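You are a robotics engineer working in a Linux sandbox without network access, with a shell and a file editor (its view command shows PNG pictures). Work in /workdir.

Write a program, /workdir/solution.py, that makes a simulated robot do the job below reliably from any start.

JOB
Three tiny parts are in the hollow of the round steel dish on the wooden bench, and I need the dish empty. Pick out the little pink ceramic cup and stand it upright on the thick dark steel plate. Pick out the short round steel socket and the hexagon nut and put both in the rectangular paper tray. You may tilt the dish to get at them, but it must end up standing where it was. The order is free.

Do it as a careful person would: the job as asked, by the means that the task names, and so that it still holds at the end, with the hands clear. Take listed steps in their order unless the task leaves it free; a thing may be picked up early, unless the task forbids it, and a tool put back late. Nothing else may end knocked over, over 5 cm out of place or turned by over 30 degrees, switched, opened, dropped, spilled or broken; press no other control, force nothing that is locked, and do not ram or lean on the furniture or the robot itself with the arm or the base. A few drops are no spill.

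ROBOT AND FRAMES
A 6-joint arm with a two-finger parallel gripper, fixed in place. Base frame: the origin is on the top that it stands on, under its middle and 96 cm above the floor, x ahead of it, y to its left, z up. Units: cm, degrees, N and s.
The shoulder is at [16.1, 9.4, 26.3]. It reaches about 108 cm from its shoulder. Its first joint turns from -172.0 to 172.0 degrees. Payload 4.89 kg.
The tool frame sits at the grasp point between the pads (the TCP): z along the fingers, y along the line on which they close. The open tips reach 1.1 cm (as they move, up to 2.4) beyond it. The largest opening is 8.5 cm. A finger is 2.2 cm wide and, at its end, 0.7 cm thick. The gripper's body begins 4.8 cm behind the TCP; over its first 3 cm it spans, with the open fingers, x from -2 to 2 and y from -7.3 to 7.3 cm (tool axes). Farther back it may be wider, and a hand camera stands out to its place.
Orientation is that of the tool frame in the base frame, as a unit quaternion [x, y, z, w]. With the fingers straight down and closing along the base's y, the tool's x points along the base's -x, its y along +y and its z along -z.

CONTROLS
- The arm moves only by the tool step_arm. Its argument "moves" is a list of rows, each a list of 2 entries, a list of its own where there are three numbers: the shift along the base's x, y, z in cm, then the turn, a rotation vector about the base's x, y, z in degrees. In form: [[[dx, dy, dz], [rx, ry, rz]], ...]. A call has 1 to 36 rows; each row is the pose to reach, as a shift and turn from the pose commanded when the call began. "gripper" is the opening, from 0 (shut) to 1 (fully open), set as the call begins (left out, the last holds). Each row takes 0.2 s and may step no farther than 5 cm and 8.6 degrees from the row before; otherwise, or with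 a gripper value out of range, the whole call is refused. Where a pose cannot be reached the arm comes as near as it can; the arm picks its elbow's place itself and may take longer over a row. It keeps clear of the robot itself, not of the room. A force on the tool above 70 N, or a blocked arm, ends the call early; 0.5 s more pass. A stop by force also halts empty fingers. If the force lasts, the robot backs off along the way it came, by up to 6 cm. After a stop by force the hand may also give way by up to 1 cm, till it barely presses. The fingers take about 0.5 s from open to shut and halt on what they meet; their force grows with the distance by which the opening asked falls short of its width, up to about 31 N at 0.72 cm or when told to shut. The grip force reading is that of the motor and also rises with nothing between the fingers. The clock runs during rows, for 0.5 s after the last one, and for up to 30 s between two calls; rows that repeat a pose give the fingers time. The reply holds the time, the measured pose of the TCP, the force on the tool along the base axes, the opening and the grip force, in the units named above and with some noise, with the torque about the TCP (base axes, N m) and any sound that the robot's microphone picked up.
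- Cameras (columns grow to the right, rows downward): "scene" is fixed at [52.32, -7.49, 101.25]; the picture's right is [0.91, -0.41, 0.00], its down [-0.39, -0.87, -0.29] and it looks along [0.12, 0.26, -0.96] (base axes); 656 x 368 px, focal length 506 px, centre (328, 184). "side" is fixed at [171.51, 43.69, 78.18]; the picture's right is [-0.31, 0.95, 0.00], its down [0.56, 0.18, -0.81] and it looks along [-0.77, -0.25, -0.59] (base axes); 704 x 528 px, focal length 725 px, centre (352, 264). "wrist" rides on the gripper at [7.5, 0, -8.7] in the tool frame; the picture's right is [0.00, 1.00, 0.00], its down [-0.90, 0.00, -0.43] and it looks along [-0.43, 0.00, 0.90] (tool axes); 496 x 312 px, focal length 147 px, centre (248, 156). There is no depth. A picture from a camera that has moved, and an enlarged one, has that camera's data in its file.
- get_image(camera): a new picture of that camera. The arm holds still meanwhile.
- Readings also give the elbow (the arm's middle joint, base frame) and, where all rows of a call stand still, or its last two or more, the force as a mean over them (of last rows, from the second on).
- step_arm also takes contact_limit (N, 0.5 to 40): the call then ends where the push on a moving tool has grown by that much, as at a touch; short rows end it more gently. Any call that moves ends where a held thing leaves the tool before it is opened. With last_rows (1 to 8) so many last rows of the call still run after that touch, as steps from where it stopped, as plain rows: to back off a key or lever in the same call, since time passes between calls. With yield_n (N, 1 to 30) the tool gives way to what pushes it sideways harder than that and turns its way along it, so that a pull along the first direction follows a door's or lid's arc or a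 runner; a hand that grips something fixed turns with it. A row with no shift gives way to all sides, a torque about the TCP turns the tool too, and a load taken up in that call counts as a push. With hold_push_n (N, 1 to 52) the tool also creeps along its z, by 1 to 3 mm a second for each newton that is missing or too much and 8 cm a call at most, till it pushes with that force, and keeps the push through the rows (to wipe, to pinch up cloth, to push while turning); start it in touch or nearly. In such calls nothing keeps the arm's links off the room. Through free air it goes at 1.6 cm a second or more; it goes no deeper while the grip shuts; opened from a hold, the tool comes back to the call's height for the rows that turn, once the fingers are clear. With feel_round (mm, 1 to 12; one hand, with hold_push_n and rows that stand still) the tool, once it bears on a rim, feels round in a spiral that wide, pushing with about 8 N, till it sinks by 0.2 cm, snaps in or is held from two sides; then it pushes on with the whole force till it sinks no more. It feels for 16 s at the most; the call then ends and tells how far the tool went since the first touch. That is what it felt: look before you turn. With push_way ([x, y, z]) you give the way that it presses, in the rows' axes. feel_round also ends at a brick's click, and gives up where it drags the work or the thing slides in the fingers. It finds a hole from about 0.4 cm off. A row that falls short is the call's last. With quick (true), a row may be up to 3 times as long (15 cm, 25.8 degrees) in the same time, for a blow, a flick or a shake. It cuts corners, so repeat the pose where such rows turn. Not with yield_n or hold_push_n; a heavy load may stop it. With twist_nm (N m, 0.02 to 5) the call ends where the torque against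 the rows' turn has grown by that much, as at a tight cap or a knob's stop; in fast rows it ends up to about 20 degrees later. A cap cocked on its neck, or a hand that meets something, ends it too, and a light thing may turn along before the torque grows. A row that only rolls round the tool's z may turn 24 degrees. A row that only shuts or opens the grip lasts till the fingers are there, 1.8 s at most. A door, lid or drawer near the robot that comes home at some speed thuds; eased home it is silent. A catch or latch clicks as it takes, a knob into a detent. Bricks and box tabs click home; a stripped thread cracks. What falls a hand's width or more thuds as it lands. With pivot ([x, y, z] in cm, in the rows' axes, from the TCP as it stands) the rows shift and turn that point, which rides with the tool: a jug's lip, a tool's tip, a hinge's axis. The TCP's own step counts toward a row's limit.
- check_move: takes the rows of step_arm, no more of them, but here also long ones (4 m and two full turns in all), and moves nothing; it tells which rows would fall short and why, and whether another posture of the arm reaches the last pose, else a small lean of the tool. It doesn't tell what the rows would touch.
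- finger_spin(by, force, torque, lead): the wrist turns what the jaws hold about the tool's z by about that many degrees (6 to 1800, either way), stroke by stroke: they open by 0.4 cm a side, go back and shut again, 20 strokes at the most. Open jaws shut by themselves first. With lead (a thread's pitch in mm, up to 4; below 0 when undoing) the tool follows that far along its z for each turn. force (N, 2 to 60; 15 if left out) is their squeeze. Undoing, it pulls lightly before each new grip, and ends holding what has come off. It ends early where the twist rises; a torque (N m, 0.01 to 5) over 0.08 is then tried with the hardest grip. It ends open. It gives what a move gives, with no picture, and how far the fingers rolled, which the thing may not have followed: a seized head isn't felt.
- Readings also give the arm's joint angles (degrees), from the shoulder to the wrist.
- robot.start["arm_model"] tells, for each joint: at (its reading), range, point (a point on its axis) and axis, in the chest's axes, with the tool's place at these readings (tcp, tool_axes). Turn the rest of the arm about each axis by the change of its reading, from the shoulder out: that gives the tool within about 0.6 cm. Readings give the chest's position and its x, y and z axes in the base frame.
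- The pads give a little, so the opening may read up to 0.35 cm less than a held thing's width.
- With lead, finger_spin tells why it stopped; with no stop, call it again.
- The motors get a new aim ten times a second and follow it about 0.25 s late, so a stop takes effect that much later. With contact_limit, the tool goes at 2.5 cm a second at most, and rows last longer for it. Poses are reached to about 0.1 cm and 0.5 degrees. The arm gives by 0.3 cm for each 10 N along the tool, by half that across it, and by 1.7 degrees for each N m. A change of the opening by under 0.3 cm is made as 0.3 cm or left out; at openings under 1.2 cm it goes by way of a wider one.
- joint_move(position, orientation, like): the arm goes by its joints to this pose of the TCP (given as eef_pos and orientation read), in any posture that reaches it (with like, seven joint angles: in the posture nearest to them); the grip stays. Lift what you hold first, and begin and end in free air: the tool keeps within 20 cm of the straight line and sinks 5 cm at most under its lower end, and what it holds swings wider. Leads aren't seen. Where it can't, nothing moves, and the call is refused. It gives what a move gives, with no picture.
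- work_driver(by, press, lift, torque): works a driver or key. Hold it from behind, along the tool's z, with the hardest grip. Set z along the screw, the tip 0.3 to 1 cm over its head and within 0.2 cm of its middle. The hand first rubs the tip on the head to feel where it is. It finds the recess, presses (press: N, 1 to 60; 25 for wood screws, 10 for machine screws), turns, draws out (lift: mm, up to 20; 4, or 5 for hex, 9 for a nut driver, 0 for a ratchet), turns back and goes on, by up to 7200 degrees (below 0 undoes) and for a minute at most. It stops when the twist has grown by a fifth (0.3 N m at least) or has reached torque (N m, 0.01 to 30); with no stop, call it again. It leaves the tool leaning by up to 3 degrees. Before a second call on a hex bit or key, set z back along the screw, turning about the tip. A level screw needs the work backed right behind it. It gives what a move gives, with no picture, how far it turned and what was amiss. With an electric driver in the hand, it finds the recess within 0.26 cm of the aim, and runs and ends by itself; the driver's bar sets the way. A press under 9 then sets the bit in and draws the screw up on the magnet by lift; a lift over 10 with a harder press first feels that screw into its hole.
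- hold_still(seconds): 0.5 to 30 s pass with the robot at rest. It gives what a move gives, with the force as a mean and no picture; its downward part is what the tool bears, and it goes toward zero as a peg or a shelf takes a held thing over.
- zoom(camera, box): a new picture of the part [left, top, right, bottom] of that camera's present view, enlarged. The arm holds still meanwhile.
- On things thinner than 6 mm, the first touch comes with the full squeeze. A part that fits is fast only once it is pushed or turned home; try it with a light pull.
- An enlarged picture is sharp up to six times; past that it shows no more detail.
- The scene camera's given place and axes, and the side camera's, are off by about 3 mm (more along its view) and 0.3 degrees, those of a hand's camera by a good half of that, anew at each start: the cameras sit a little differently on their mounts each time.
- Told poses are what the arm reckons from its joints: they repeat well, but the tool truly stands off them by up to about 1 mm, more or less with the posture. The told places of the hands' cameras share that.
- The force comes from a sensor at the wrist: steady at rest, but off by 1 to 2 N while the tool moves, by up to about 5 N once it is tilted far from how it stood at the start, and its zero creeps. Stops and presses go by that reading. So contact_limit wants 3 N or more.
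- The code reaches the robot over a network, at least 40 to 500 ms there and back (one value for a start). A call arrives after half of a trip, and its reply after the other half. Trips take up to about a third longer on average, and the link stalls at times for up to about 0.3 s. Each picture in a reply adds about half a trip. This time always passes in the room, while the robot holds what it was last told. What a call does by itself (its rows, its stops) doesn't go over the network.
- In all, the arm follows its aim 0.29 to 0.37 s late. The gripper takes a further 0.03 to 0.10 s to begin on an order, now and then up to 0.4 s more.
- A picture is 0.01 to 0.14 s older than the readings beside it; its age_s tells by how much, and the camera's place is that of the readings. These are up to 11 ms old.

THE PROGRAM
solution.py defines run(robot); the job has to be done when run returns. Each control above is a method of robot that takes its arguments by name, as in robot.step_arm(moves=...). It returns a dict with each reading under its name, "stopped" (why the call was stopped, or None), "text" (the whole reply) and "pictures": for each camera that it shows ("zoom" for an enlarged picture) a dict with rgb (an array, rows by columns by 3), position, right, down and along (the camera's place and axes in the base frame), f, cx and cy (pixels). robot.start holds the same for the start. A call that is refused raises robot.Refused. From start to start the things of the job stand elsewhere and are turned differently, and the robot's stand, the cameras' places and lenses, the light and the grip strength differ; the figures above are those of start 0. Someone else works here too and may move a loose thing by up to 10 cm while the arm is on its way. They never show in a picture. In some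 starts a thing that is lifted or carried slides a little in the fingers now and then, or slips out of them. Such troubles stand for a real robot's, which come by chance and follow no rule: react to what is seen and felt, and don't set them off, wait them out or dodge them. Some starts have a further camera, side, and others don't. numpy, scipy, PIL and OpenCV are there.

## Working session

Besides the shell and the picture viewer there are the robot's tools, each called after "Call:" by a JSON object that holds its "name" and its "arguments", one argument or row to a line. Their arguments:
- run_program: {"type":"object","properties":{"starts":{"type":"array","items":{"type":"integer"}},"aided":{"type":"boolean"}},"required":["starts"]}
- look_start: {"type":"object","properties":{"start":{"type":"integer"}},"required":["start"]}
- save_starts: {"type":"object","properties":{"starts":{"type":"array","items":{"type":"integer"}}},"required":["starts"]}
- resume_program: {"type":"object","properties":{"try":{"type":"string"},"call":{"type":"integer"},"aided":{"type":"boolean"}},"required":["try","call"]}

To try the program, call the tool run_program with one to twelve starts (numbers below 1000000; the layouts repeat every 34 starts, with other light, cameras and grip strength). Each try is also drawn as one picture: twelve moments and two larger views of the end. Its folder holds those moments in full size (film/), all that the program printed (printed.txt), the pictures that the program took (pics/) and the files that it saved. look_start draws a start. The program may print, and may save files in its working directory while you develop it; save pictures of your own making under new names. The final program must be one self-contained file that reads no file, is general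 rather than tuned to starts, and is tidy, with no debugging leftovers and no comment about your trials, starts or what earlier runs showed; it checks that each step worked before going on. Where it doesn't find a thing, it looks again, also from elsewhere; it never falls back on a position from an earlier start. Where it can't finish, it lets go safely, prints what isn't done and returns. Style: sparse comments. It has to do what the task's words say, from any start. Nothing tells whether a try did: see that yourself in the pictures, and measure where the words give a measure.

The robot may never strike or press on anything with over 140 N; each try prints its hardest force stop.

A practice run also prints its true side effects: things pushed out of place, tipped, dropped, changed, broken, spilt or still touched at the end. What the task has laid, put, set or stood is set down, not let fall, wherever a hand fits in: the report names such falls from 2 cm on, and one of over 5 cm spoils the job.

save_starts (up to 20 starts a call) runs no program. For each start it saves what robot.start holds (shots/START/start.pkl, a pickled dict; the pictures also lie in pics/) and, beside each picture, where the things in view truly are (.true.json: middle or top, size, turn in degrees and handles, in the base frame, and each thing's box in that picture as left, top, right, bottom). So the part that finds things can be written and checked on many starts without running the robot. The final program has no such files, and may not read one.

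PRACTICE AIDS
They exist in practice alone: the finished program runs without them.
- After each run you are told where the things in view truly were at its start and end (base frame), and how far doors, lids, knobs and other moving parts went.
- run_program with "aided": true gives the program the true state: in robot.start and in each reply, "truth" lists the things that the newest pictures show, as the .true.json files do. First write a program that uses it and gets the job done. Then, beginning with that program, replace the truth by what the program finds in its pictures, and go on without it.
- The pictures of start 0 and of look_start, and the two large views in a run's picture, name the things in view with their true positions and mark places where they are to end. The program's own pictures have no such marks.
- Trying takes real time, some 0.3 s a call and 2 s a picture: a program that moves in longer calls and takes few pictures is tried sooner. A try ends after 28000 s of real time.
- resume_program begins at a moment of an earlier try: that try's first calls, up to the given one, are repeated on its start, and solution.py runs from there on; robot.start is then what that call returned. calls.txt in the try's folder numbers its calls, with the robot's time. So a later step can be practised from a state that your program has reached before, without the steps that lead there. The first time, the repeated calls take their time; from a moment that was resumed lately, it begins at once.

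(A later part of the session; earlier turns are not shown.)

```bash
cd /workdir && md5sum solution.py final_v3.py && wc -l p_*.py t_spy.py && cat p_job.py
```

```text
a0fb6361982c51c21dfe1e87f2891d7f  solution.py
a0fb6361982c51c21dfe1e87f2891d7f  final_v3.py
   174 p_arm.py
   155 p_find.py
   674 p_job.py
   671 p_job_v2.py
   124 p_part.py
   120 p_part_old.py
   116 p_view.py
    85 t_spy.py
  2119 total


FLOORS = {"dish": DISH_FLOOR[1], "plate": PLATE_TOP, "tray": TRAY_FLOOR, "bench": 0.0}
TARGETS = {"cup": "plate", "socket": "tray", "nut": "tray"}
HOVER, ARM_GAP, TIGHT = 10.5, 0.8, -0.15
# Least match scores.
HOLDER_SURE, HOLDER_FOUND, HOLDER_SEEN = 0.5, 0.43, 0.3
JUG_FOUND, JUG_SEEN, PART_SEEN = 0.42, 0.25, 0.22
PART_FOUND = {"dish": 0.22, "plate": 0.29, "tray": 0.25, "bench": 0.23}


class Bench:
    """What is known to stand on the bench."""

    def __init__(self):
        self.z, self.jug = None, None
        self.holders, self.parts = {}, {}
        self.sides, self.walls, self.mirages = [], [], []
        self.first_views, self.first_holders = [], {}

    def holder_of(self, point):
        return next((k for k, place in self.holders.items() if beyond(k, point, place) < -0.3), "bench")

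    def kinds_in(self, holder):
        return [kind for kind, part in self.parts.items() if self.holder_of(part.foot) == holder]

    def done(self, kind):
        return kind in self.kinds_in(TARGETS[kind]) and not (kind == "cup" and self.parts[kind].lying)

    def bare(self, cells, margin):
        """Which cells of a grid lie this far from the edges and the holders, on wood that had no marks."""
        gaps = [offset - cells @ n for n, offset in self.sides]
        gaps += [beyond(kind, cells, place) for kind, place in self.holders.items()]
        if self.jug is not None:
            gaps.append(np.linalg.norm(cells - self.jug, axis=-1) - 9)
        marks = ndimage.binary_dilation(specks(self.first_views, self.first_holders, cells, 1), iterations=3)
        return ~marks & (np.min(gaps, axis=0) > margin)

    def new_spots(self, views, centre, radius):
        """Where small things have come to lie on bare wood, nearest first."""
        cells = grid(np.r_[centre[:2], self.z], radius, 0.3)
        labels, count = ndimage.label(self.bare(cells, 0.5) & specks(views, self.holders, cells + 0.6 * UP, 0.5))
        blobs = [cells[labels == k + 1] for k in range(count)]
        spots = [blob.mean(0) for blob in blobs if len(blob) >= 5 and np.ptp(blob, axis=0).max() < 7]
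        return sorted(spots, key=lambda spot: flat_distance(spot, centre))

    def confirm(self, kind, view, near):
        """The place of the tray or the plate if this view shows it there, and not the other one; else None."""
        fits = {k: find_holder(k, [view], near, 8, [self.z], self.holders) for k in ("tray", "plate")}
        match, place = fits.pop(kind)
        edges, place = fit_holder(kind, [view], place)
        return place if edges > HOLDER_SURE and match > best(fits.values())[0] + 0.07 else None

    def identify(self, views, kinds, feet, sure):
        """The parts that the views show at any of these points, each place given to its best match."""
        found = {}
        fits = [part for kind in kinds for part in candidates(views, kind, feet)
                if part.score > sure and all(flat_distance(part.foot, spot) > 0.6 for spot in self.mirages)]
        for part in sorted(fits, key=lambda p: -p.score):
            if part.kind not in found and all(p.distance(part.foot) > 0.4 for p in found.values()):
                found[part.kind] = part
        return found

    def room(self, pose, width, skip=None):
        """The least gap between the hand and what rises from the bench."""
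        rotation = tool_axes(pose[3:])
        points, tip = pose[:3] + hand_points(width) @ rotation.T, pose[:3] + TIP * rotation[:, 2]
        height, gaps = points[:, 2] - self.z, []
        for kind, place in self.holders.items():
            out = beyond(kind, points, place)
            if kind == "plate":
                gaps.append(np.maximum(out, 8 * (height - PLATE_TOP) + 1))
            else:
                # The whole hand stays on one side of the sloping wall.
                inward = np.interp(height, [FLOORS[kind], RIMS[kind]], [-1.25, -0.3]) - out
                inside = beyond(kind, tip, place) < -0.8
                gaps.append(np.maximum(inward if inside else -inward - 0.7, height - RIMS[kind]))
        for part in self.parts.values():
            if part.kind != skip:
                gaps.append(np.maximum(part.distance(points), points[:, 2] - part.foot[2] - 2 * part.rise))
        if self.jug is not None:
            # The side of the handle isn't known, so all of its reach counts as a tight place.
            out = np.interp(flat_distance(points.T, self.jug), [0, 7, JUG_HANDLE, 99], [-7, 0, 0.3, 89])
            gaps.append(np.maximum(out, height - JUG_RIM[1]))
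        return np.min(gaps)

    def entry(self, pose, width, skip=None):
        """Where to come down for this pose, as (room, pose): under a rim the fingers slide in from the side."""
        shifts = (0, -2, 2) if self.holder_of(pose[:3]) == "bench" else (0,)
        starts = [shifted(pose, shift * unit(pose[3])) for shift in shifts]
        return best((min(1.2, *(self.room(raised(start, start[2] + dz), width, skip) for dz in range(5))), start)
                    for start in starts)

    def arm_gap(self, pose, links):
        """The least gap between the arm and the things, or between arm or hand and the wall."""
        hand = pose[:3] + hand_points(FULL_OPEN) @ tool_axes(pose[3:]).T
        centres, radii = map(np.array, zip(*links))
        things = [(beyond(kind, centres, place), RIMS[kind]) for kind, place in self.holders.items()]
        if self.jug is not None:
            things.append((flat_distance(centres.T, self.jug) - JUG_HANDLE, JUG_RIM[1]))
        gaps = [np.hypot(out.clip(0), (centres[:, 2] - self.z - top).clip(0)) - radii for out, top in things]
        gaps += [offset - np.r_[hand @ n, centres @ n + radii] for n, offset in self.walls]
        return np.concatenate(gaps).min()


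@dataclass
class Hold:
    """A part in the fingers, with its middle and axes in the tool frame."""
    kind: str
    lay: bool
    grasp: np.ndarray
    width: float
    middle: np.ndarray
    axes: np.ndarray

    @classmethod
    def of(cls, part, grasp, width=1.8):
        rotation = tool_axes(grasp[3:])
        return cls(part.kind, part.lying, grasp, width, (part.middle - grasp[:3]) @ rotation, part.axes @ rotation)

    @property
    def opening(self):
        return round(self.width + 1.1, 1)

    @property
    def upright_pitch(self):
        """The hand's pitch at which the part would stand; None if it can't be stood from this grip."""
        x, y, z = self.axes[2]
        pitch = np.degrees(np.arctan2(-x, -z))
        return pitch if abs(y) < 0.3 and abs(pitch) < 52 else None

    def resting(self, spot, angles):
        """The pose at which the part, or else the hand, meets the ground at this spot."""
        rotation = tool_axes(angles)
        middle, steep = rotation @ self.middle, min(abs(rotation[2] @ self.axes[2]), 1)
        part_below = girth_radius(self.kind) * np.sqrt(1 - steep ** 2) + half_length(self.kind) * steep - middle[2]
        hand_below = -(hand_points(self.width) @ rotation[2]).min()
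        return np.r_[(spot - middle)[:2], spot[2] + max(part_below, hand_below), angles]


def grasp_pose(part, heading, pitch, shift):
    """The pads' lowest corner stays just off the ground, and their overlap is centred on the part."""
    gap, tilt = 0.15 + 0.12 * part.rise, np.radians(abs(pitch)) + 1e-6
    bite = part.rise + 0.15 - gap
    ahead = min(bite / np.sin(tilt), 2.2) / np.cos(tilt) / 2 - bite * np.tan(tilt)
    side = 1 if pitch >= 0 else -1
    corner = part.foot + gap * UP + (shift - side * ahead) * unit(heading)
    if part.kind == "cup" and part.lying:
        corner -= 0.3 * (unit(part.yaw) @ unit(heading)) * unit(heading)
    return np.r_[corner - tool_axes([heading, pitch, 0]) @ [1.1 * side, 0, TIP], heading, pitch, 0]


class Job:
    def __init__(self, robot):
        self.robot, self.arm, self.bench = robot, Arm(robot), Bench()
        self.mount = View(robot.start["pictures"]["wrist"]), self.arm.pose[:3], self.arm.rotation
        self.lens_error, self.hold = np.zeros(3), None
        self.last_held, self.lost_at, self.snags, self.fallen = {}, {}, [], set()
        self.tries = dict.fromkeys(TARGETS, 0)

    # Moving

    def posture_gap(self, pose):
        links = self.arm.links(pose)
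        return self.bench.arm_gap(pose, links) if links else -np.inf

    def way_to(self, goal):
        """The lowest way that stays in reach and off everything, as a list of poses; None if there is none."""
        bench, here, width = self.bench, self.arm.pose, round(self.arm.width, 1)
        room = min(1.8, bench.room(here, width) - 0.2, bench.room(goal, width) - 0.2)
        gap = min(ARM_GAP - 0.4, self.posture_gap(here) - 0.3)
        for inward, level in itertools.product((0, 12), (HOVER, 14, 20, 26)):
            up, over = (raised(p, max(p[2], bench.z + level)) for p in (here, goal))
            stops = [up, *(shifted(p, -inward * unit(self.arm.azimuth(p))) for p in (up, over)), over, goal]
            way = [a for a, b in itertools.pairwise(stops) if abs(a - b).max() > 0.5 < abs(a - here).max()] + [goal]
            poses = [p for a, b in zip([here] + way, way) for p in self.arm.path(a, b, 3)]
            if all(bench.room(p, width) >= room for p in poses) and all(self.posture_gap(p) >= gap for p in poses[::2]):
                return way
        return None

    def feasible(self, options, width, skip=None):
        """The options (cost, pose) that leave hand and arm room, cheapest first."""
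        rated = [(cost + 1.5 * max(0, 1 - room), pose) for cost, pose in options
                 if (room := self.bench.room(pose, width, skip)) > TIGHT]
        rated.sort(key=lambda option: option[0])
        return (option for option in rated if self.posture_gap(option[1]) > ARM_GAP)

    def approach(self, options, width, skip=None):
        """Go to the best option, or hover over it if it lies low; None if there is no way to any."""
        for _, pose in itertools.islice(self.feasible(options, width, skip), 40):
            room, entry = self.bench.entry(pose, width, skip)
            way = room > TIGHT and self.way_to(raised(entry, max(pose[2], self.bench.z + HOVER)))
            if way and self.arm.can_pass(*way, pose):
                for point in way:
                    self.go(point, 2.5 if self.hold else 3.5)
                return pose
        return None

    def reach(self, pose, stride, **options):
        """False if the hand met something on the way."""
        arrived = self.arm.move(pose, stride, **options)
        if self.hold:
            self.last_held[self.hold.kind] = self.arm.pose[:3]
            if self.arm.width < 0.5:
                self.fallen.add(self.hold.kind)
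                self.hold = None
                raise Trouble("it slipped from the fingers")
        elif not arrived:
            self.snags.append(pose)
        if self.arm.blocked:
            self.bench.walls = [(n, offset - 2) for n, offset in self.bench.walls]
            raise Trouble("the arm met something")
        return arrived

    def go(self, pose, stride, **options):
        if not self.reach(pose, stride, **options):
            raise Trouble("a move was cut short")

    def rise(self):
        if self.arm.pose[2] < self.bench.z + HOVER - 0.5:
            self.reach(raised(self.arm.pose, self.bench.z + HOVER), 1.5)

    # Looking

    def picture(self, point=None, radius=None):
        """A wrist picture, enlarged round the point if a radius is given."""
        rotation = self.arm.rotation
        if radius is None:
            view = View(self.robot.get_image(camera="wrist")["pictures"]["wrist"])
        else:
            first, tcp, axes = self.mount
            point = tcp + axes @ ((point[:3] - self.arm.pose[:3]) @ rotation)
            half = max(radius * first.scale(point), 20)
            middle = np.clip(first.project(point), 8, first.size - 8)
            box = np.clip([middle - half, middle + half], 0, first.size)
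            view = View(self.robot.zoom(camera="wrist", box=[int(v) for v in box.flat])["pictures"]["zoom"])
        view.eye += rotation @ self.lens_error
        return view

    def look(self, point, radius=None, others=(), height=22, back=4, apart=7):
        """Take a picture of this place from a stand that differs from the other views'."""
        out, point, options = self.arm.azimuth(point), np.r_[point[:2], self.bench.z + 1], []
        for pitch, roll in itertools.product((0, 10, 20, 30, 40, -12, -24), (0, -12, 12, -24, 24)):
            rotation = tool_axes([out, pitch, roll])
            for side, behind, above in itertools.product((-4, 4, 0, -9, 9), (0, 5, 10, 16, 24, -6, -12), (0, 5, 12)):
                lens = point + side * unit(out + 90) - (back + behind) * unit(out) + (height + above) * UP
                x, y, z = (point - lens) @ rotation
                if 0 < -x / z < 0.36 and abs(y / z) < 0.5 and all(flat_distance(lens, v.eye) > apart for v in others):
                    cost = 0.1 * (abs(abs(side) - 4) + abs(behind) + above) + 0.02 * (abs(pitch) + abs(roll))
                    pose = np.r_[lens - rotation @ LENS, out, pitch, roll]
                    if pose[2] > self.bench.z + HOVER and self.bench.room(pose, FULL_OPEN) > 1.5:
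                        cost += 2 * hidden(self.bench.holders, lens, circle(point, 1, 6)[0], 0).mean()
                        options.append((cost + 0.002 * flat_distance(pose, self.arm.pose), pose))
        if self.approach(options, FULL_OPEN) is None:
            raise Unreachable("there is no stand to look from")
        return self.picture(point, radius)

    def look_round(self, point, radius, count, **options):
        """Pictures from so many stands, or at least from two."""
        views = []
        while len(views) < count:
            try:
                views.append(self.look(point, radius, views, **options))
            except Unreachable:
                if len(views) < 2:
                    raise
                break
        return views

    def scene(self):
        return View(self.robot.get_image(camera="scene")["pictures"]["scene"])

    def map_bench(self, views):
        bench = self.bench
        bench.first_views, bench.first_holders = views, dict(bench.holders)
        bench.sides, walls = find_bench(views, bench.z, bench.holders["dish"])
        bench.walls = [(n, offset) for n, offset in walls if offset - self.arm.hub @ n > 15]
        score, jug = find_jug(views, bench.holders)
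        bench.jug = jug if score > JUG_SEEN else None
        return score, jug

    def find_dish(self):
        """Find the dish, and by it the height of the bench; returns the wide views taken."""
        bench, views = self.bench, [View(self.robot.start["pictures"]["scene"])]
        centre = views[0].cast(views[0].centre, 0)
< truncated lines 298-398 >
... is new."""
        bench, views = self.bench, self.look_round(centre, 19, 3, height=28, apart=11)
        for spot in bench.new_spots(views, centre, 21)[:8] + [np.r_[centre[:2], bench.z]]:
            feet = grid(spot, 2.7, 0.3).reshape(-1, 3)
            gaps = [beyond(holder, feet, place) for holder, place in bench.holders.items()]
            feet = feet[np.min(gaps + [part.distance(feet) - 0.5 for part in bench.parts.values()], axis=0) > 0]
            with suppress(Unreachable):
                views = self.look_round(spot, 6, 3) if len(feet) else []
                if found := bench.identify(views, [kind], feet, strictness * PART_FOUND["bench"]):
                    return found
        return {}

    def locate(self, kind):
        """Look where the part was last, then in all holders, then round them."""
        bench, known = self.bench, self.bench.parts.get(kind)
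        near = known.foot if known else self.last_held.get(kind, bench.holders["dish"][:3])
        places = [(-0.3 if known else 8, "bench", near)]
        for holder, place in bench.holders.items():
            distance = beyond(holder, near, place)
            places += [(distance, holder, place), (distance + 30, "bench", place)]
        places.sort(key=lambda p: p[0])
        # A part that leans on something or is half hidden fits its outline poorly.
        for strictness, (_, holder, place) in itertools.product((1, 0.65), places):
            with suppress(Unreachable):
                if holder == "bench":
                    bench.parts.pop(kind, None)
                    bench.parts.update(self.scan(kind, place, 0.65 if kind == "cup" else strictness))
                else:
                    self.inspect(holder, [k for k in TARGETS if k == kind or k not in bench.parts], strictness)
                if kind in bench.kinds_in(holder):
                    return bench.parts[kind]
        return None

    def measure_hold(self):
        """See how the part sits in the fingers; returns by how much that has changed."""
        hold, tcp, rotation = self.hold, self.arm.pose[:3], self.arm.rotation
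        if hold.kind == "nut":
            return 0
        view = self.picture(tcp + rotation @ hold.middle, 4.5)
        ways = np.array([-UP, unit(self.arm.pose[3])]) @ rotation

        def changed(down, ahead, tilt):
            turn = Rotation.from_euler("y", tilt, degrees=True).as_matrix()
            return hold.middle + np.stack([down, ahead], -1) @ ways, hold.axes @ turn.T

        def score(down, ahead, tilt):
            middle, axes = changed(down, ahead, tilt)
            outline = part_outline(hold.kind, tcp + middle @ rotation.T, axes @ rotation.T, view.eye)
            return view.support(outline, 0.04) - 0.01 * abs(down) - 0.3 * ahead ** 2 - 0.0015 * min(abs(tilt), 40)

        tilts = np.arange(-25, 26, 5)
        if hold.lay and hold.kind == "cup":
            tilts = np.r_[-35, tilts, 35, tilts + 180]
        shifts = np.mgrid[-0.6:2.5:0.07, -0.48:0.5:0.08].reshape(2, -1)
        guesses = [best(zip(score(*shifts, tilt), np.insert(shifts.T, 2, tilt, axis=1))) for tilt in tilts]
        guesses.sort(key=lambda guess: -guess[0])
        match, (down, _, tilt) = best(climb(lambda c: score(*c), guess, [0.06, 0.06, 3]) for _, guess in guesses[:4])
        unchanged = score(*shifts[:, shifts[0] < 0.5], 0).max()
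        if match < max(PART_SEEN, unchanged + 0.03):
            return 0
        down, tilt = down * (abs(down) > 0.5), tilt * (abs(tilt) > 8)
        hold.middle, hold.axes = changed(down, 0, tilt)
        return abs(down) + 0.05 * abs(tilt)

    # Handling

    def plate_options(self, hold):
        """Spots beside the weld bead."""
        place = self.bench.holders["plate"]
        for u, v, turn in itertools.product(np.linspace(-6, 6, 9), (-2.5, 2.5), (0, -25, 25, -60, 60, -90, 90)):
            spot = place[:3] + u * unit(place[3]) + v * unit(place[3] + 90) + PLATE_TOP * UP
            if hold.upright_pitch is not None:
                angles = [self.arm.azimuth(spot) + turn, hold.upright_pitch, 0]
                yield 0.004 * abs(turn) + 0.012 * u * u, hold.resting(spot, angles)

    def tray_options(self, hold):
        place, now = self.bench.holders["tray"], self.arm.pose[3]
        out, pitch = self.arm.azimuth(place), hold.grasp[4] if abs(hold.grasp[4]) < 20 else 0
        shifts = [u * unit(place[3]) + v * unit(place[3] + 90) for u in (-2.4, 0, 2.4) for v in (-1.8, 0, 1.8)]
        shifts = [s for s in shifts if all(p.distance(place[:3] + s) > 1.7 for p in self.bench.parts.values())]
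        leans = [(0, 0)] + [(lean, way) for lean in (9, 17, 25) for way in (90, 135, 180, 225, 270)]
        for (lean, way), heading in itertools.product(leans, place[3] + np.arange(0, 360, 30)):
            turn = np.radians(out + way - heading)
            angles = [heading, lean * np.cos(turn) if lean else pitch, lean * np.sin(turn)]
            pose = hold.resting(place[:3] + TRAY_FLOOR * UP, angles)
            cost = 0.03 * lean + 0.002 * abs(wrap(heading - out)) + 0.001 * abs(wrap(heading - now))
            for shift in shifts:
                yield cost + 0.3 * (not shift.any()), shifted(pose, shift)

    def can_turn_up(self, cup):
        """Whether a lying cup leaves ample room for a grip that is steep enough to stand it up."""
        steep = [(0, grasp_pose(cup, cup.yaw + turn, pitch, 0)) for turn, pitch in ((0, -52), (180, 46))]
        return any(cost == 0 for cost, _ in self.feasible(steep, 3.3))

    def bench_options(self, hold):
        """Free spots to stand the cup on, or else to lay it on for a better grip."""
        cells, pitch = grid(self.bench.holders["dish"][:3], 42, 1), hold.upright_pitch
        for spot in cells[::4, ::4][self.bench.bare(cells, 7)[::4, ::4]]:
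            out, radius = self.arm.azimuth(spot), flat_distance(spot, self.arm.hub)
            for turn in (0, -45, 45, -90, 90) if 42 < radius < 75 else ():
                angles = [out + turn, pitch or 0, 0]
                laid = Part("cup", spot, bearing(tool_axes(angles) @ hold.axes[2]), True)
                if pitch is not None or self.can_turn_up(laid):
                    cost = 0.03 * abs(radius - 56) + 0.02 * flat_distance(spot, hold.grasp) + 0.003 * abs(turn)
                    yield cost, hold.resting(spot, angles)

    def grip_cost(self, part, heading, pitch):
        """What is left to do with a part after it has been taken this way."""
        if part.kind != "cup":
            return 0.02 * abs(pitch) if abs(pitch) < 25 else np.inf
        hold = Hold.of(part, grasp_pose(part, heading, pitch, 0))
        option = next(self.feasible(self.plate_options(hold), hold.opening, "cup"), None)
        if option:
            return 0.02 * abs(pitch) + option[0]
        return 0.02 * abs(pitch) + (np.inf if not part.lying else 6 if hold.upright_pitch is None else 3)

    def grasp_options(self, part, skew):
        out, costs = self.arm.azimuth(part.foot), {}
        if part.lying:
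            turns = {skew, 180 - skew, 180 + skew, -skew % 360}
            pitches = (0, 12, -12, 22, -22) + (() if skew else (40, 46, -45, -52, -58))
            shifts = np.arange(-4, 5) * 0.3
        else:
            turns, pitches, shifts = range(0, 360, 10), (0, 8, 16, 24, 31, 37, 42, -8, -16), np.arange(-3, 4) * 0.3
        for turn, pitch in itertools.product(turns, pitches):
            heading, key = part.yaw + turn, (turn * part.lying, pitch)
            if key not in costs:
                costs[key] = self.grip_cost(part, heading, pitch)
            off_flats = abs(wrap(turn - 30, 60)) * (part.kind == "nut" and not part.lying)
            snags = sum(flat_distance(snag, part.foot) < 5 and abs(wrap(snag[3:5] - [heading, pitch])).max() < 15
                        for snag in self.snags)
            cost = costs[key] + 0.002 * abs(wrap(heading - out)) + 0.015 * off_flats + 4 * snags
            for shift in shifts if cost < np.inf else ():
                yield cost + 0.9 * abs(shift), grasp_pose(part, heading, pitch, shift)

    def pick(self, part):
        arm = self.arm
        for skew, spare in [(0, 1.5), (0, 0.8)] + [(90, 1.0), (18, 0.7), (72, 0.7), (36, 0.7), (54, 0.7)] * part.lying:
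            opening = round(part.span(skew) + spare, 1)
            arm.grip(opening)
            grasp = self.approach(self.grasp_options(part, skew), opening, part.kind)
            if grasp is not None:
                break
        else:
            raise Trouble("there is no room for the fingers")
        sideways = self.bench.entry(grasp, opening, part.kind)[1] - grasp
        self.close_in(part, grasp, sideways)
        arm.grip(0)
        if arm.width < 0.5:
            self.bench.mirages.append(part.foot)
        if not part.span(90 * (skew > 45)) - 0.5 < arm.width < part.span(skew) + 0.4:
            raise Trouble("the fingers missed it")
        self.hold = Hold.of(part, arm.pose, round(arm.width, 1))
        self.hold.middle[1] = 0
        del self.bench.parts[part.kind]
        self.bench.mirages.clear()
        if sideways.any():
            self.go(raised(arm.pose + sideways, arm.pose[2] + 0.3), 0.5)
        self.rise()
        middle = self.hold.middle
        if self.measure_hold() and np.linalg.norm(self.hold.middle - middle) > 1:
            raise Trouble("it slid in the fingers")

    def close_in(self, part, grasp, sideways):
        """Lower the open fingers round a part while watching that it stays."""
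        # A part that is found again just where it was lost from sight may only be hidden from the hand.
        insist = part.kind in self.lost_at and flat_distance(self.lost_at.pop(part.kind), part.foot) < 0.4
        for above in (2 * part.rise + 1.5, 0):
            if not self.reach(raised(grasp + sideways, grasp[2] + above), 1, contact_limit=4):
                if self.arm.pose[2] > grasp[2] + part.rise:
                    raise Trouble("the hand met something")
                grasp[2] = self.arm.pose[2] + 0.15
                self.go(grasp + sideways, 1)
            view, across = self.picture(part.middle, 4), self.arm.rotation[:, 1]
            seen = fit_part([view], part)
            shift = np.linalg.norm(view.project(seen.middle) - view.project(part.middle)) / view.scale(part.middle)
            if seen.score > 0.6 * PART_SEEN and shift < 0.5:
                grasp[:3] += (seen.foot - part.foot) @ across * across
            elif not insist:
                self.lost_at[part.kind] = part.foot
                raise Trouble("it is not seen where it was")
        if sideways.any():
            self.go(grasp, 0.5, contact_limit=4)
        if part.rise < 1:
            # A low part needs the tips right by the ground, so that is found by touch.
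            self.arm.move(shifted(grasp, -0.6 * UP), 0.2, contact_limit=3)
            self.arm.move(shifted(self.arm.pose, 0.25 * UP))

    def put(self):
        hold, holder, confirmed = self.hold, TARGETS[self.hold.kind], False
        for tolerance in (0.4, 0.4, 0.7, 1.0, 1.3):
            pose = self.approach((self.plate_options if holder == "plate" else self.tray_options)(hold), hold.opening)
            if pose is None:
                break
            slid = self.measure_hold()
            moved = 0 if confirmed else self.track(holder, [self.picture(self.bench.holders[holder], 15)])
            confirmed = moved > 3 and self.refind(holder) < 1
            if moved < tolerance and not slid and self.set_down(pose):
                return
        pose = self.approach(self.bench_options(hold), hold.opening) if holder == "plate" else None
        if pose is None or not self.set_down(pose):
            raise Trouble("it could not be set down")

    def set_down(self, pose):
        """False, with the part still held, if the ground isn't felt at about the height of this pose."""
        if self.reach(raised(pose, pose[2] + 2.1), 1, contact_limit=4):
            self.lower_and_open(pose[2] - 2)
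        self.withdraw()
        return not self.hold

    def lower_and_open(self, lowest):
        arm, hold = self.arm, self.hold
        if self.reach(raised(arm.pose, lowest), 0.25, contact_limit=3):
            return
        spot, axis = arm.pose[:3] + arm.rotation @ hold.middle, arm.rotation @ hold.axes[2]
        spot[2] = self.bench.z + FLOORS[self.bench.holder_of(spot)]
        arm.move(raised(arm.pose, arm.pose[2] + 0.12))
        arm.grip(hold.opening)
        self.hold = None
        self.last_held[hold.kind] = spot
        self.fallen.discard(hold.kind)
        self.bench.parts[hold.kind] = Part(hold.kind, spot, bearing(axis), bool(axis[2] < 0.7))

    def withdraw(self):
        self.rise()
        if not self.hold:
            self.arm.grip(FULL_OPEN)

    def let_go(self):
        """Put a held part back where it was taken, or else where it is, and get the open hand clear."""
        for attempt in range(4):
            with suppress(Trouble, self.robot.Refused):
                if self.hold:
                    self.rise()
                    if attempt < 2:
                        self.approach([(0, self.hold.grasp)], self.hold.opening)
                    self.lower_and_open(self.bench.z)
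                elif self.arm.width < FULL_OPEN - 0.5:
                    self.arm.grip(max(self.arm.width + 0.8, 2.9))
                self.withdraw()
                if not self.hold:
                    return

    # The job

    def is_due(self, kind):
        """A part that fell into its place is taken up once more and set down, if the fingers fit."""
        tries = self.tries[kind]
        return tries < 8 if not self.bench.done(kind) else kind in self.fallen and tries < 4

    def transfer(self, kind):
        part = self.locate(kind)
        if part is None:
            self.tries[kind] += 3
            raise Trouble("it was not found")
        if self.is_due(kind):
            self.pick(part)
            self.put()
            if self.bench.done(kind):
                self.inspect(TARGETS[kind], [kind])

    def check(self):
        """Look into every holder once more."""
        self.inspect("dish", TARGETS, 1.15)
        for holder in ("plate", "tray"):
            self.inspect(holder, [])

    def work(self):
        self.survey()
        while due := [kind for kind in TARGETS if self.is_due(kind)]:
            kind = min(due, key=lambda k: self.tries[k] // 3)
            try:
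                self.transfer(kind)
                if not any(map(self.is_due, TARGETS)):
                    self.check()
            except (Trouble, self.robot.Refused) as trouble:
                print(f"The {kind}: {trouble}.")
                self.let_go()
            self.tries[kind] += 1


def run(robot):
    job = Job(robot)
    try:
        job.work()
    except (Trouble, robot.Refused) as trouble:
        print(f"Stopped: {trouble}.")
    left = [kind for kind in TARGETS if not job.bench.done(kind)]
    print(f"Not in place: {', '.join(left)}." if left else "Done.")
```

```bash
cd /workdir && sed -n 292,402p p_job.py
```

```text
                    self.go(raised(self.arm.pose, bench.z + 21), 3.5)
                self.arm.grip(FULL_OPEN)
                views.append(self.look(dish, height=33))
                self.calibrate(views[-1])
                close = self.look_round(dish, 12, 2, height=28)
                score, dish = best(fit_holder("dish", close, dish + [0, 0, dz, 0], True) for dz in (-3, -1.5, 0, 1.5))
                if score > HOLDER_FOUND:
                    bench.z, bench.holders["dish"] = dish[2], dish
                    return views
            if turn is not None:
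                out = self.arm.azimuth(centre) + turn
                self.go(np.r_[self.arm.hub + 55 * unit(out) + 30 * UP, out, 15, 0], 3.5)
                views += [self.scene(), self.picture()]
        raise Trouble("the dish was not found")

    def calibrate(self, view):
        score, error = lens_error(view, self.arm.pose[:3], self.arm.rotation)
        if score > 0.4:
            self.lens_error += error
            view.eye += self.arm.rotation @ error

    def find(self, kind, views, hints=()):
        """Find the tray or the plate and confirm it from above; the views taken are added to those given."""
        bench, dish = self.bench, self.bench.holders["dish"]
        # A fan of places in front of the arm ranks above weak matches and below good ones.
        leads = [(HOLDER_FOUND, self.arm.hub + radius * unit(self.arm.azimuth(dish) + turn))
                 for radius, turn in ((38, 0), (38, 40), (38, -40), (65, 0), (65, 25), (65, -25))]
        fresh, visited, stands = [*views, *hints], [], []
        for _ in range(12):
            leads += [find_holder(kind, [view], dish, 60, [bench.z], bench.holders) for view in fresh]
            _, lead = best((score - 0.15 * sum(flat_distance(p, v) < 5 for v in visited), p) for score, p in leads)
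            visited.append(lead)
            fresh = []
            with suppress(Unreachable):
                stands.append(self.look(lead, others=stands, height=35, back=14))
                fresh = [stands[-1], self.scene()]
                views += fresh
                if (place := bench.confirm(kind, stands[-1], lead)) is not None:
                    bench.holders[kind] = place
                    return
        raise Trouble(f"the {kind} was not found")

    def survey(self):
        views = self.find_dish()
        hints = [View(picture) for camera, picture in self.robot.start["pictures"].items() if camera != "scene"]
        for kind in ("tray", "plate"):
            self.map_bench(views)
            self.find(kind, views, hints)
        score, jug = self.map_bench(views)
        if score < JUG_FOUND:
            with suppress(Unreachable):
                self.map_bench(views + [self.look(jug, height=38, back=8)])

    def track(self, kind, views):
        """Find a holder again near where it was; returns how far it is from there."""
        bench, old = self.bench, self.bench.holders[kind]
        fits = [fit_holder(kind, views, guess) for guess in (old, find_holder(kind, views, old, 12, [bench.z])[1])]
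        score, place = best((score - 0.01 * flat_distance(old, place), place) for score, place in fits)
        if score < HOLDER_SEEN:
            return np.inf
        turn = wrap(place[3] - old[3], 180)
        if flat_distance(old, place) > 1:
            for part in (bench.parts[k] for k in bench.kinds_in(kind)):
                part.foot = place[:3] + Rotation.from_euler("z", turn, degrees=True).apply(part.foot - old[:3])
        bench.holders[kind] = place
        return flat_distance(old, place) + 0.05 * abs(turn)

    def refind(self, kind):
        """Like track, but from above, and failing that all over the bench."""
        moved = self.track(kind, [self.look(self.bench.holders[kind], height=28)])
        if moved == np.inf:
            self.find(kind, [self.scene(), self.picture()])
        return moved

    def inspect(self, holder, kinds, strictness=1.0):
        """Look into a holder from two stands, and from a third if a part that should be there isn't seen."""
        bench, expected = self.bench, self.bench.kinds_in(holder)
        views = [self.look(bench.holders[holder], 10.5)]
        if self.track(holder, views) > 3:
            self.refind(holder)
            views = [self.look(bench.holders[holder], 10.5)]
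        for _ in range(2):
            views.append(self.look(bench.holders[holder], 10.5, views))
            self.track(holder, views[-2:])
            place = bench.holders[holder]
            feet = grid(place[:3] + FLOORS[holder] * UP, 9, 0.3).reshape(-1, 3)
            feet = feet[beyond(holder, feet, place) < (-0.3 if holder == "plate" else -1.5)]
            found = bench.identify(views, {*kinds, *expected}, feet, strictness * PART_FOUND[holder])
            if all(kind in found for kind in expected):
                break
        bench.parts = {kind: part for kind, part in bench.parts.items() if kind not in expected} | found
        return found

    def scan(self, kind, centre, strictness):
        """Look for a part on the open bench: widely first, then closely at whatever is new."""
        bench, views = self.bench, self.look_round(centre, 19, 3, height=28, apart=11)
        for spot in bench.new_spots(views, centre, 21)[:8] + [np.r_[centre[:2], bench.z]]:
            feet = grid(spot, 2.7, 0.3).reshape(-1, 3)
            gaps = [beyond(holder, feet, place) for holder, place in bench.holders.items()]
            feet = feet[np.min(gaps + [part.distance(feet) - 0.5 for part in bench.parts.values()], axis=0) > 0]
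            with suppress(Unreachable):
                views = self.look_round(spot, 6, 3) if len(feet) else []
                if found := bench.identify(views, [kind], feet, strictness * PART_FOUND["bench"]):
                    return found
        return {}

    def locate(self, kind):
        """Look where the part was last, then in all holders, then round them."""
        bench, known = self.bench, self.bench.parts.get(kind)
        near = known.foot if known else self.last_held.get(kind, bench.holders["dish"][:3])
        places = [(-0.3 if known else 8, "bench", near)]
```

```bash
cd /workdir && cat p_arm.py p_part.py
```

```text
"""Empty the steel dish: the cup upright onto the plate, the socket and the nut into the paper tray."""
import itertools
from contextlib import suppress
from dataclasses import dataclass
from functools import cache, cached_property

import cv2
import numpy as np
from scipy import ndimage, optimize
from scipy.spatial.transform import Rotation

UP = np.array([0.0, 0.0, 1.0])
FULL_OPEN = 8.5
TIP = 2.4
LENS = np.array([7.5, 0.0, -8.7])
# Joint, distance along its axis, radius.
JOINT_BALLS = [(2, -1, 6.5), (2, 15, 6.5), (3, 2.8, 4.5), (4, 0, 6.5), (5, -10, 6.5)]


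class Trouble(Exception):
    """A step that did not work."""


class Unreachable(Trouble):
    """The arm has no way to a place."""


def wrap(angle, period=360):
    return (angle + period / 2) % period - period / 2


def unit(angle):
    a = np.radians(angle)
    return np.stack([np.cos(a), np.sin(a), 0 * a], -1)


def bearing(v):
    return np.degrees(np.arctan2(v[1], v[0]))


def flat_distance(a, b):
    return np.hypot(a[0] - b[0], a[1] - b[1])


def tool_axes(angles):
    """Angles are heading, pitch and roll; at zero the fingers point down."""
    return Rotation.from_euler("ZYX", np.multiply(angles, [1, -1, 1]), degrees=True).as_matrix() * [-1, 1, -1]


def raised(pose, z):
    return np.r_[pose[:2], z, pose[3:]]


def shifted(pose, shift):
    return pose + np.r_[shift, 0, 0, 0]


class Arm:
    """Kinematics and moves. A pose is x, y, z, heading, pitch, roll."""

    def __init__(self, robot):
        self.robot, self.state = robot, robot.start
        model, chest = robot.start["arm_model"], np.array(robot.start["chest position"])
        self.used = np.linalg.norm(model["axis"], axis=1) > 0.5
        self.at, self.limits, self.axes = (np.array(model[k])[self.used] for k in ("at", "range", "axis"))
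        self.points = np.array(model["point"])[self.used] + chest
        self.tcp, self.tool = model["tcp"] + chest, np.array(model["tool_axes"]).T
        self.hub = self.points[0] * [1, 1, 0]

    @property
    def rotation(self):
        return Rotation.from_quat(self.state["orientation"]).as_matrix()

    @property
    def pose(self):
        angles = Rotation.from_matrix(self.rotation * [-1, 1, -1]).as_euler("ZYX", degrees=True)
        return np.r_[self.state["eef_pos"], angles * [1, -1, 1]]

    @property
    def width(self):
        return self.state["grip_width"]

    @property
    def blocked(self):
        return "blocked" in self.state["text"] or "leant on" in self.state["text"]

    def azimuth(self, point):
        return bearing(point[:2] - self.hub[:2])

    def forward(self, joints):
        turn, shift, points, axes = np.eye(3), np.zeros(3), [], []
        steps = Rotation.from_rotvec(self.axes * (joints - self.at)[:, None], degrees=True).as_matrix()
        for point, axis, step in zip(self.points, self.axes, steps):
            points.append(turn @ point + shift)
            axes.append(turn @ axis)
            shift, turn = shift + turn @ (point - step @ point), turn @ step
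        return turn @ self.tcp + shift, turn @ self.tool, np.array(points), np.array(axes)

    def links(self, pose):
        """Balls (centre, radius) round the joints at this pose, elbow up; None if it is out of reach."""
        base, goal = self.azimuth(pose) - 12, tool_axes(pose[3:])
        joints = np.array([base, 30, 90, 120, 90, wrap(base - pose[3])])
        for _ in range(25):
            tcp, tool, points, axes = self.forward(joints)
            error = np.r_[pose[:3] - tcp, 30 * Rotation.from_matrix(goal @ tool.T).as_rotvec()]
            if np.linalg.norm(error) < 0.03:
                if not (14 < joints[2] < 156.5 and abs(joints[5]) < 165):
                    return None
                return [(points[k] + along * axes[k], radius) for k, along, radius in JOINT_BALLS]
            jacobian = np.r_[np.cross(axes, tcp - points).T, 30 * axes.T]
            step = np.linalg.solve(jacobian.T @ jacobian + 2 * np.eye(6), jacobian.T @ error)
            joints = np.clip(joints + np.degrees(step * min(1, 0.5 / abs(step).max())), *self.limits.T)
        return None

    def path(self, start, end, stride):
        """Poses along an arc round the first joint, eased at both ends."""
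        a, b = (np.array([flat_distance(p, self.hub), self.azimuth(p), p[2],
                          wrap(p[3] - self.azimuth(p) + 12) - 12, p[4], p[5]]) for p in (start, end))
        d = b - a
        length = np.linalg.norm([d[0], np.radians(d[1]) * max(a[0], b[0]), d[2]])
        turn = np.linalg.norm([d[1] + d[3], d[4], d[5]])
        count = int(np.ceil(1.25 * max(length / stride, turn / 7, 0.1)))
        u = np.arange(1, count + 1) / count
        steps = a + d * (u - 0.04 * np.sin(2 * np.pi * u))[:, None]
        return [np.r_[self.hub + r * unit(az) + z * UP, az + h, p, q] for r, az, z, h, p, q in steps]

    def rows(self, poses):
        poses = np.array(poses)
        turns = Rotation.from_matrix(tool_axes(poses[:, 3:]) @ self.rotation.T).as_rotvec(degrees=True)
        return np.stack([poses[:, :3] - self.pose[:3], turns], 1).tolist()

    def can_pass(self, *poses):
        route = [p for a, b in zip((self.pose,) + poses, poses) for p in self.path(a, b, 12)]
        picks = np.unique(np.linspace(0, len(route) - 1, 36).round().astype(int))
        try:
            return "fall short" not in self.robot.check_move(moves=self.rows([route[k] for k in picks]))["text"]
        except self.robot.Refused:
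            return False

    def move(self, pose, stride=3.5, **options):
        """True if the move ran to its end."""
        route = self.path(self.pose, pose, stride)
        for k in range(0, len(route), 28):
            rows = self.rows(route[k:k + 28])
            self.state = self.robot.step_arm(moves=rows + rows[-1:], **options)
            if self.state["stopped"]:
                return False
            if "out of reach" in self.state["text"]:
                self.rest()
                return False
        return True

    def rest(self, **options):
        self.state = self.robot.step_arm(moves=[[[0, 0, 0], [0, 0, 0]]] * 2, **options)

    def grip(self, width):
        self.rest(gripper=float(np.clip(width / FULL_OPEN, 0, 1)))


@cache
def hand_points(width):
    """Points on the outline of the hand at this opening, in the tool frame."""
    a = width / 2
    back = np.sqrt(5.7 ** 2 - (a - 0.5) ** 2) - 5.7
    knuckle, outer = np.array([a + 3.4, -2.7 + back]), np.array([6.4 + 0.11 * width, -7.3])
    slabs = [(1.1, a + y, z + back) for y in (0, 0.7) for z in (2.3, 1.2, 0, -1.4)]
    slabs += [(0.75, a + 1.4, z + back) for z in (1.75, 0.6, -0.8)]
    slabs += [(1.4, a + 1.6, -1.9 + back), (0.7, a + 3.0, -2.1 + back), (1.8, a + 1.3, -4), (2, 2, -4.8), (2, 4, -8)]
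    slabs += [(0.8, *(knuckle + k * (outer - knuckle))) for k in (0, 0.25, 0.5, 0.75, 1)]
    points = [(i * x, j * y, z) for x, y, z in slabs for i in (-1, 0, 1) for j in (-1, 1)]
    points += [(x, y, z) for x, z in ((-5.5, -8.3), (-5.5, -12), (6.4, -9.4), (8.6, -8.4), (9.9, -10.7))
               for y in (-2, 0, 2)]
    points += [(*(r * unit(k)[:2]), z) for r, z in ((3.9, -10), (3.9, -15), (4.6, -21)) for k in range(0, 360, 45)]
    return np.array(points)


# Profiles as (distance from the middle, radius), and the radii of the bore at both ends.
SHAPES = {"cup": ([(-2.3, 0.87), (0.5, 0.87), (1.35, 0.69), (2.3, 0.58)], (0.63, 0.34)),
          "socket": ([(-1.35, 0.88), (1.35, 0.88)], (0.63, 0.63)),
          "nut": ([(-0.33, 0.85), (0.33, 0.85)], (0.42, 0.42))}
# Points spread through a part's core: across in cm, along in half lengths.
CORE = 0.55 * np.sqrt((np.arange(30) % 7 + 0.5) / 7)[:, None] * unit(137.5 * np.arange(30))
CORE[:, 2] = np.linspace(-0.7, 0.7, 30)


def half_length(kind):
    return SHAPES[kind][0][-1][0]


def girth_radius(kind):
    return SHAPES[kind][0][0][1]


@dataclass
class Part:
    """Yaw is the way a lying part's top points, or the way a flat of a standing part faces."""
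    kind: str
    foot: np.ndarray
    yaw: float
    lying: bool
    score: float = 0.0

    @property
    def rise(self):
        return girth_radius(self.kind) if self.lying else half_length(self.kind)

    @property
    def middle(self):
        return self.foot + self.rise * UP

    @property
    def axes(self):
        ahead, left = unit(self.yaw), unit(self.yaw + 90)
        return np.array([-UP, left, ahead] if self.lying else [ahead, left, UP])

    def span(self, skew):
        """Its width between fingers that are turned by this much from lying along it."""
        across, along = abs(unit(skew)[:2])
        return 1.8 * across + 2 * half_length(self.kind) * along

    def distance(self, points):
        """From its side to these points, seen from above."""
        d = (points - self.foot) * [1, 1, 0]
        reach = self.lying * max(half_length(self.kind) - 0.5, 0)
        d = d - np.clip(d @ unit(self.yaw), -reach, reach)[..., None] * unit(self.yaw)
        return np.linalg.norm(d, axis=-1) - 0.95


def ring(radius, axes, hexagon):
    """Spokes, normals and strokes of a circle or a hexagon round the third axis."""
    angles = np.arange(7.5, 360, 15)
    facing = np.round(angles / 60) * 60 if hexagon else angles
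    spokes = radius * unit(angles) / np.cos(np.radians(angles - facing))[:, None]
    return spokes @ axes, unit(facing) @ axes, radius * np.radians(15) * unit(facing + 90) @ axes


def part_outline(kind, middle, axes, eye):
    (profile, bores), pieces = SHAPES[kind], []
    for (height, radius), bore in zip((profile[0], profile[-1]), bores):
        centre = middle[..., None, :] + height * axes[2]
        end_seen = height * (eye - centre) @ axes[2] > 0
        spokes, normals, strokes = ring(radius, axes, kind == "nut")
        seen = end_seen | (((eye - centre - spokes) * normals).sum(-1) > 0)
        pieces.append((centre + spokes, strokes * seen[..., None]))
        if end_seen.any():
            spokes, _, strokes = ring(bore, axes, kind == "socket")
            pieces.append((centre + spokes, strokes * end_seen[..., None]))
    if kind != "nut":
        side = np.cross(eye - middle, axes[2])
        ribs = [sign * side / (np.linalg.norm(side, axis=-1, keepdims=True) + 1e-9) for sign in (-1, 1)]
    else:
        ribs = [1.1 * spoke for spoke in unit(np.arange(90, 271, 60)) @ axes if axes[0, 2] < -0.9]
    for rib in ribs:
        corners = [middle + height * axes[2] + radius * rib for height, radius in profile]
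        pieces += [line(a, b, 7) for a, b in zip(corners, corners[1:])]
    return joined(pieces)


def likeness(views, kind, middle, axes, blur):
    """How well a part of this kind would explain the views, by its edges and by its colour or its glints."""
    core, scores = middle[..., None, :] + CORE * [1, 1, half_length(kind)] @ axes, []
    mirror = kind == "socket" and abs(axes[2, 2]) < 0.3
    for view in views:
        pink = view.read(view.pink, core).mean(-1)
        glints = np.minimum(view.read(view.tint, core)[..., 0].std(-1) / (0.2 if mirror else 0.12), 1)
        score = view.support(part_outline(kind, middle, axes, view.eye), blur)
        score *= pink if kind == "cup" else glints * (1 - 0.7 * pink)
        if mirror:
            # The flanks of a lying socket mirror the wood, so its grey back has to show where it is.
            score = (score + 0.1 * glints) * (1 - view.read(view.wood, core).mean(-1)) ** 2 - 0.08
        scores.append(score)
    best_two = np.sort(scores, axis=0)[-2:]
    return 0.75 * best_two[0] + 0.25 * best_two[-1]


def fit_part(views, part, blurs=(0.12, 0.04)):
    def moved(place, score=0.0):
        return Part(part.kind, place[:3], place[3], part.lying, score)

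    place = np.r_[part.foot, part.yaw]
    for blur in blurs:
        steps = (blur + 0.03) * np.array([1, 1, 0, 100 * (part.lying or part.kind != "cup")])
        score, place = climb(lambda p: likeness(views, part.kind, moved(p).middle, moved(p).axes, blur), place, steps)
    return moved(place, score)


def candidates(views, kind, feet):
    """The best fits of one kind of part, standing and lying, at any of these points."""
    found, turns = [], ([0], range(0, 360, 20)) if kind == "cup" else ([0, 20, 40], range(0, 180, 20))
    for lying, yaws in zip((False, True), turns) if len(feet) else ():
        trials = [Part(kind, feet, yaw, lying) for yaw in yaws]
        scores = np.array([likeness(views, kind, t.middle, t.axes, 0.16) for t in trials])
        for _ in range(2):
            turn, k = np.unravel_index(scores.argmax(), scores.shape)
            flips = (0, 180) if lying and kind == "cup" else (0,)
            found += [fit_part(views, Part(kind, feet[k], yaws[turn] + flip, lying)) for flip in flips]
            scores[:, np.linalg.norm(feet - feet[k], axis=1) < 1.5] = -1
    return found
```

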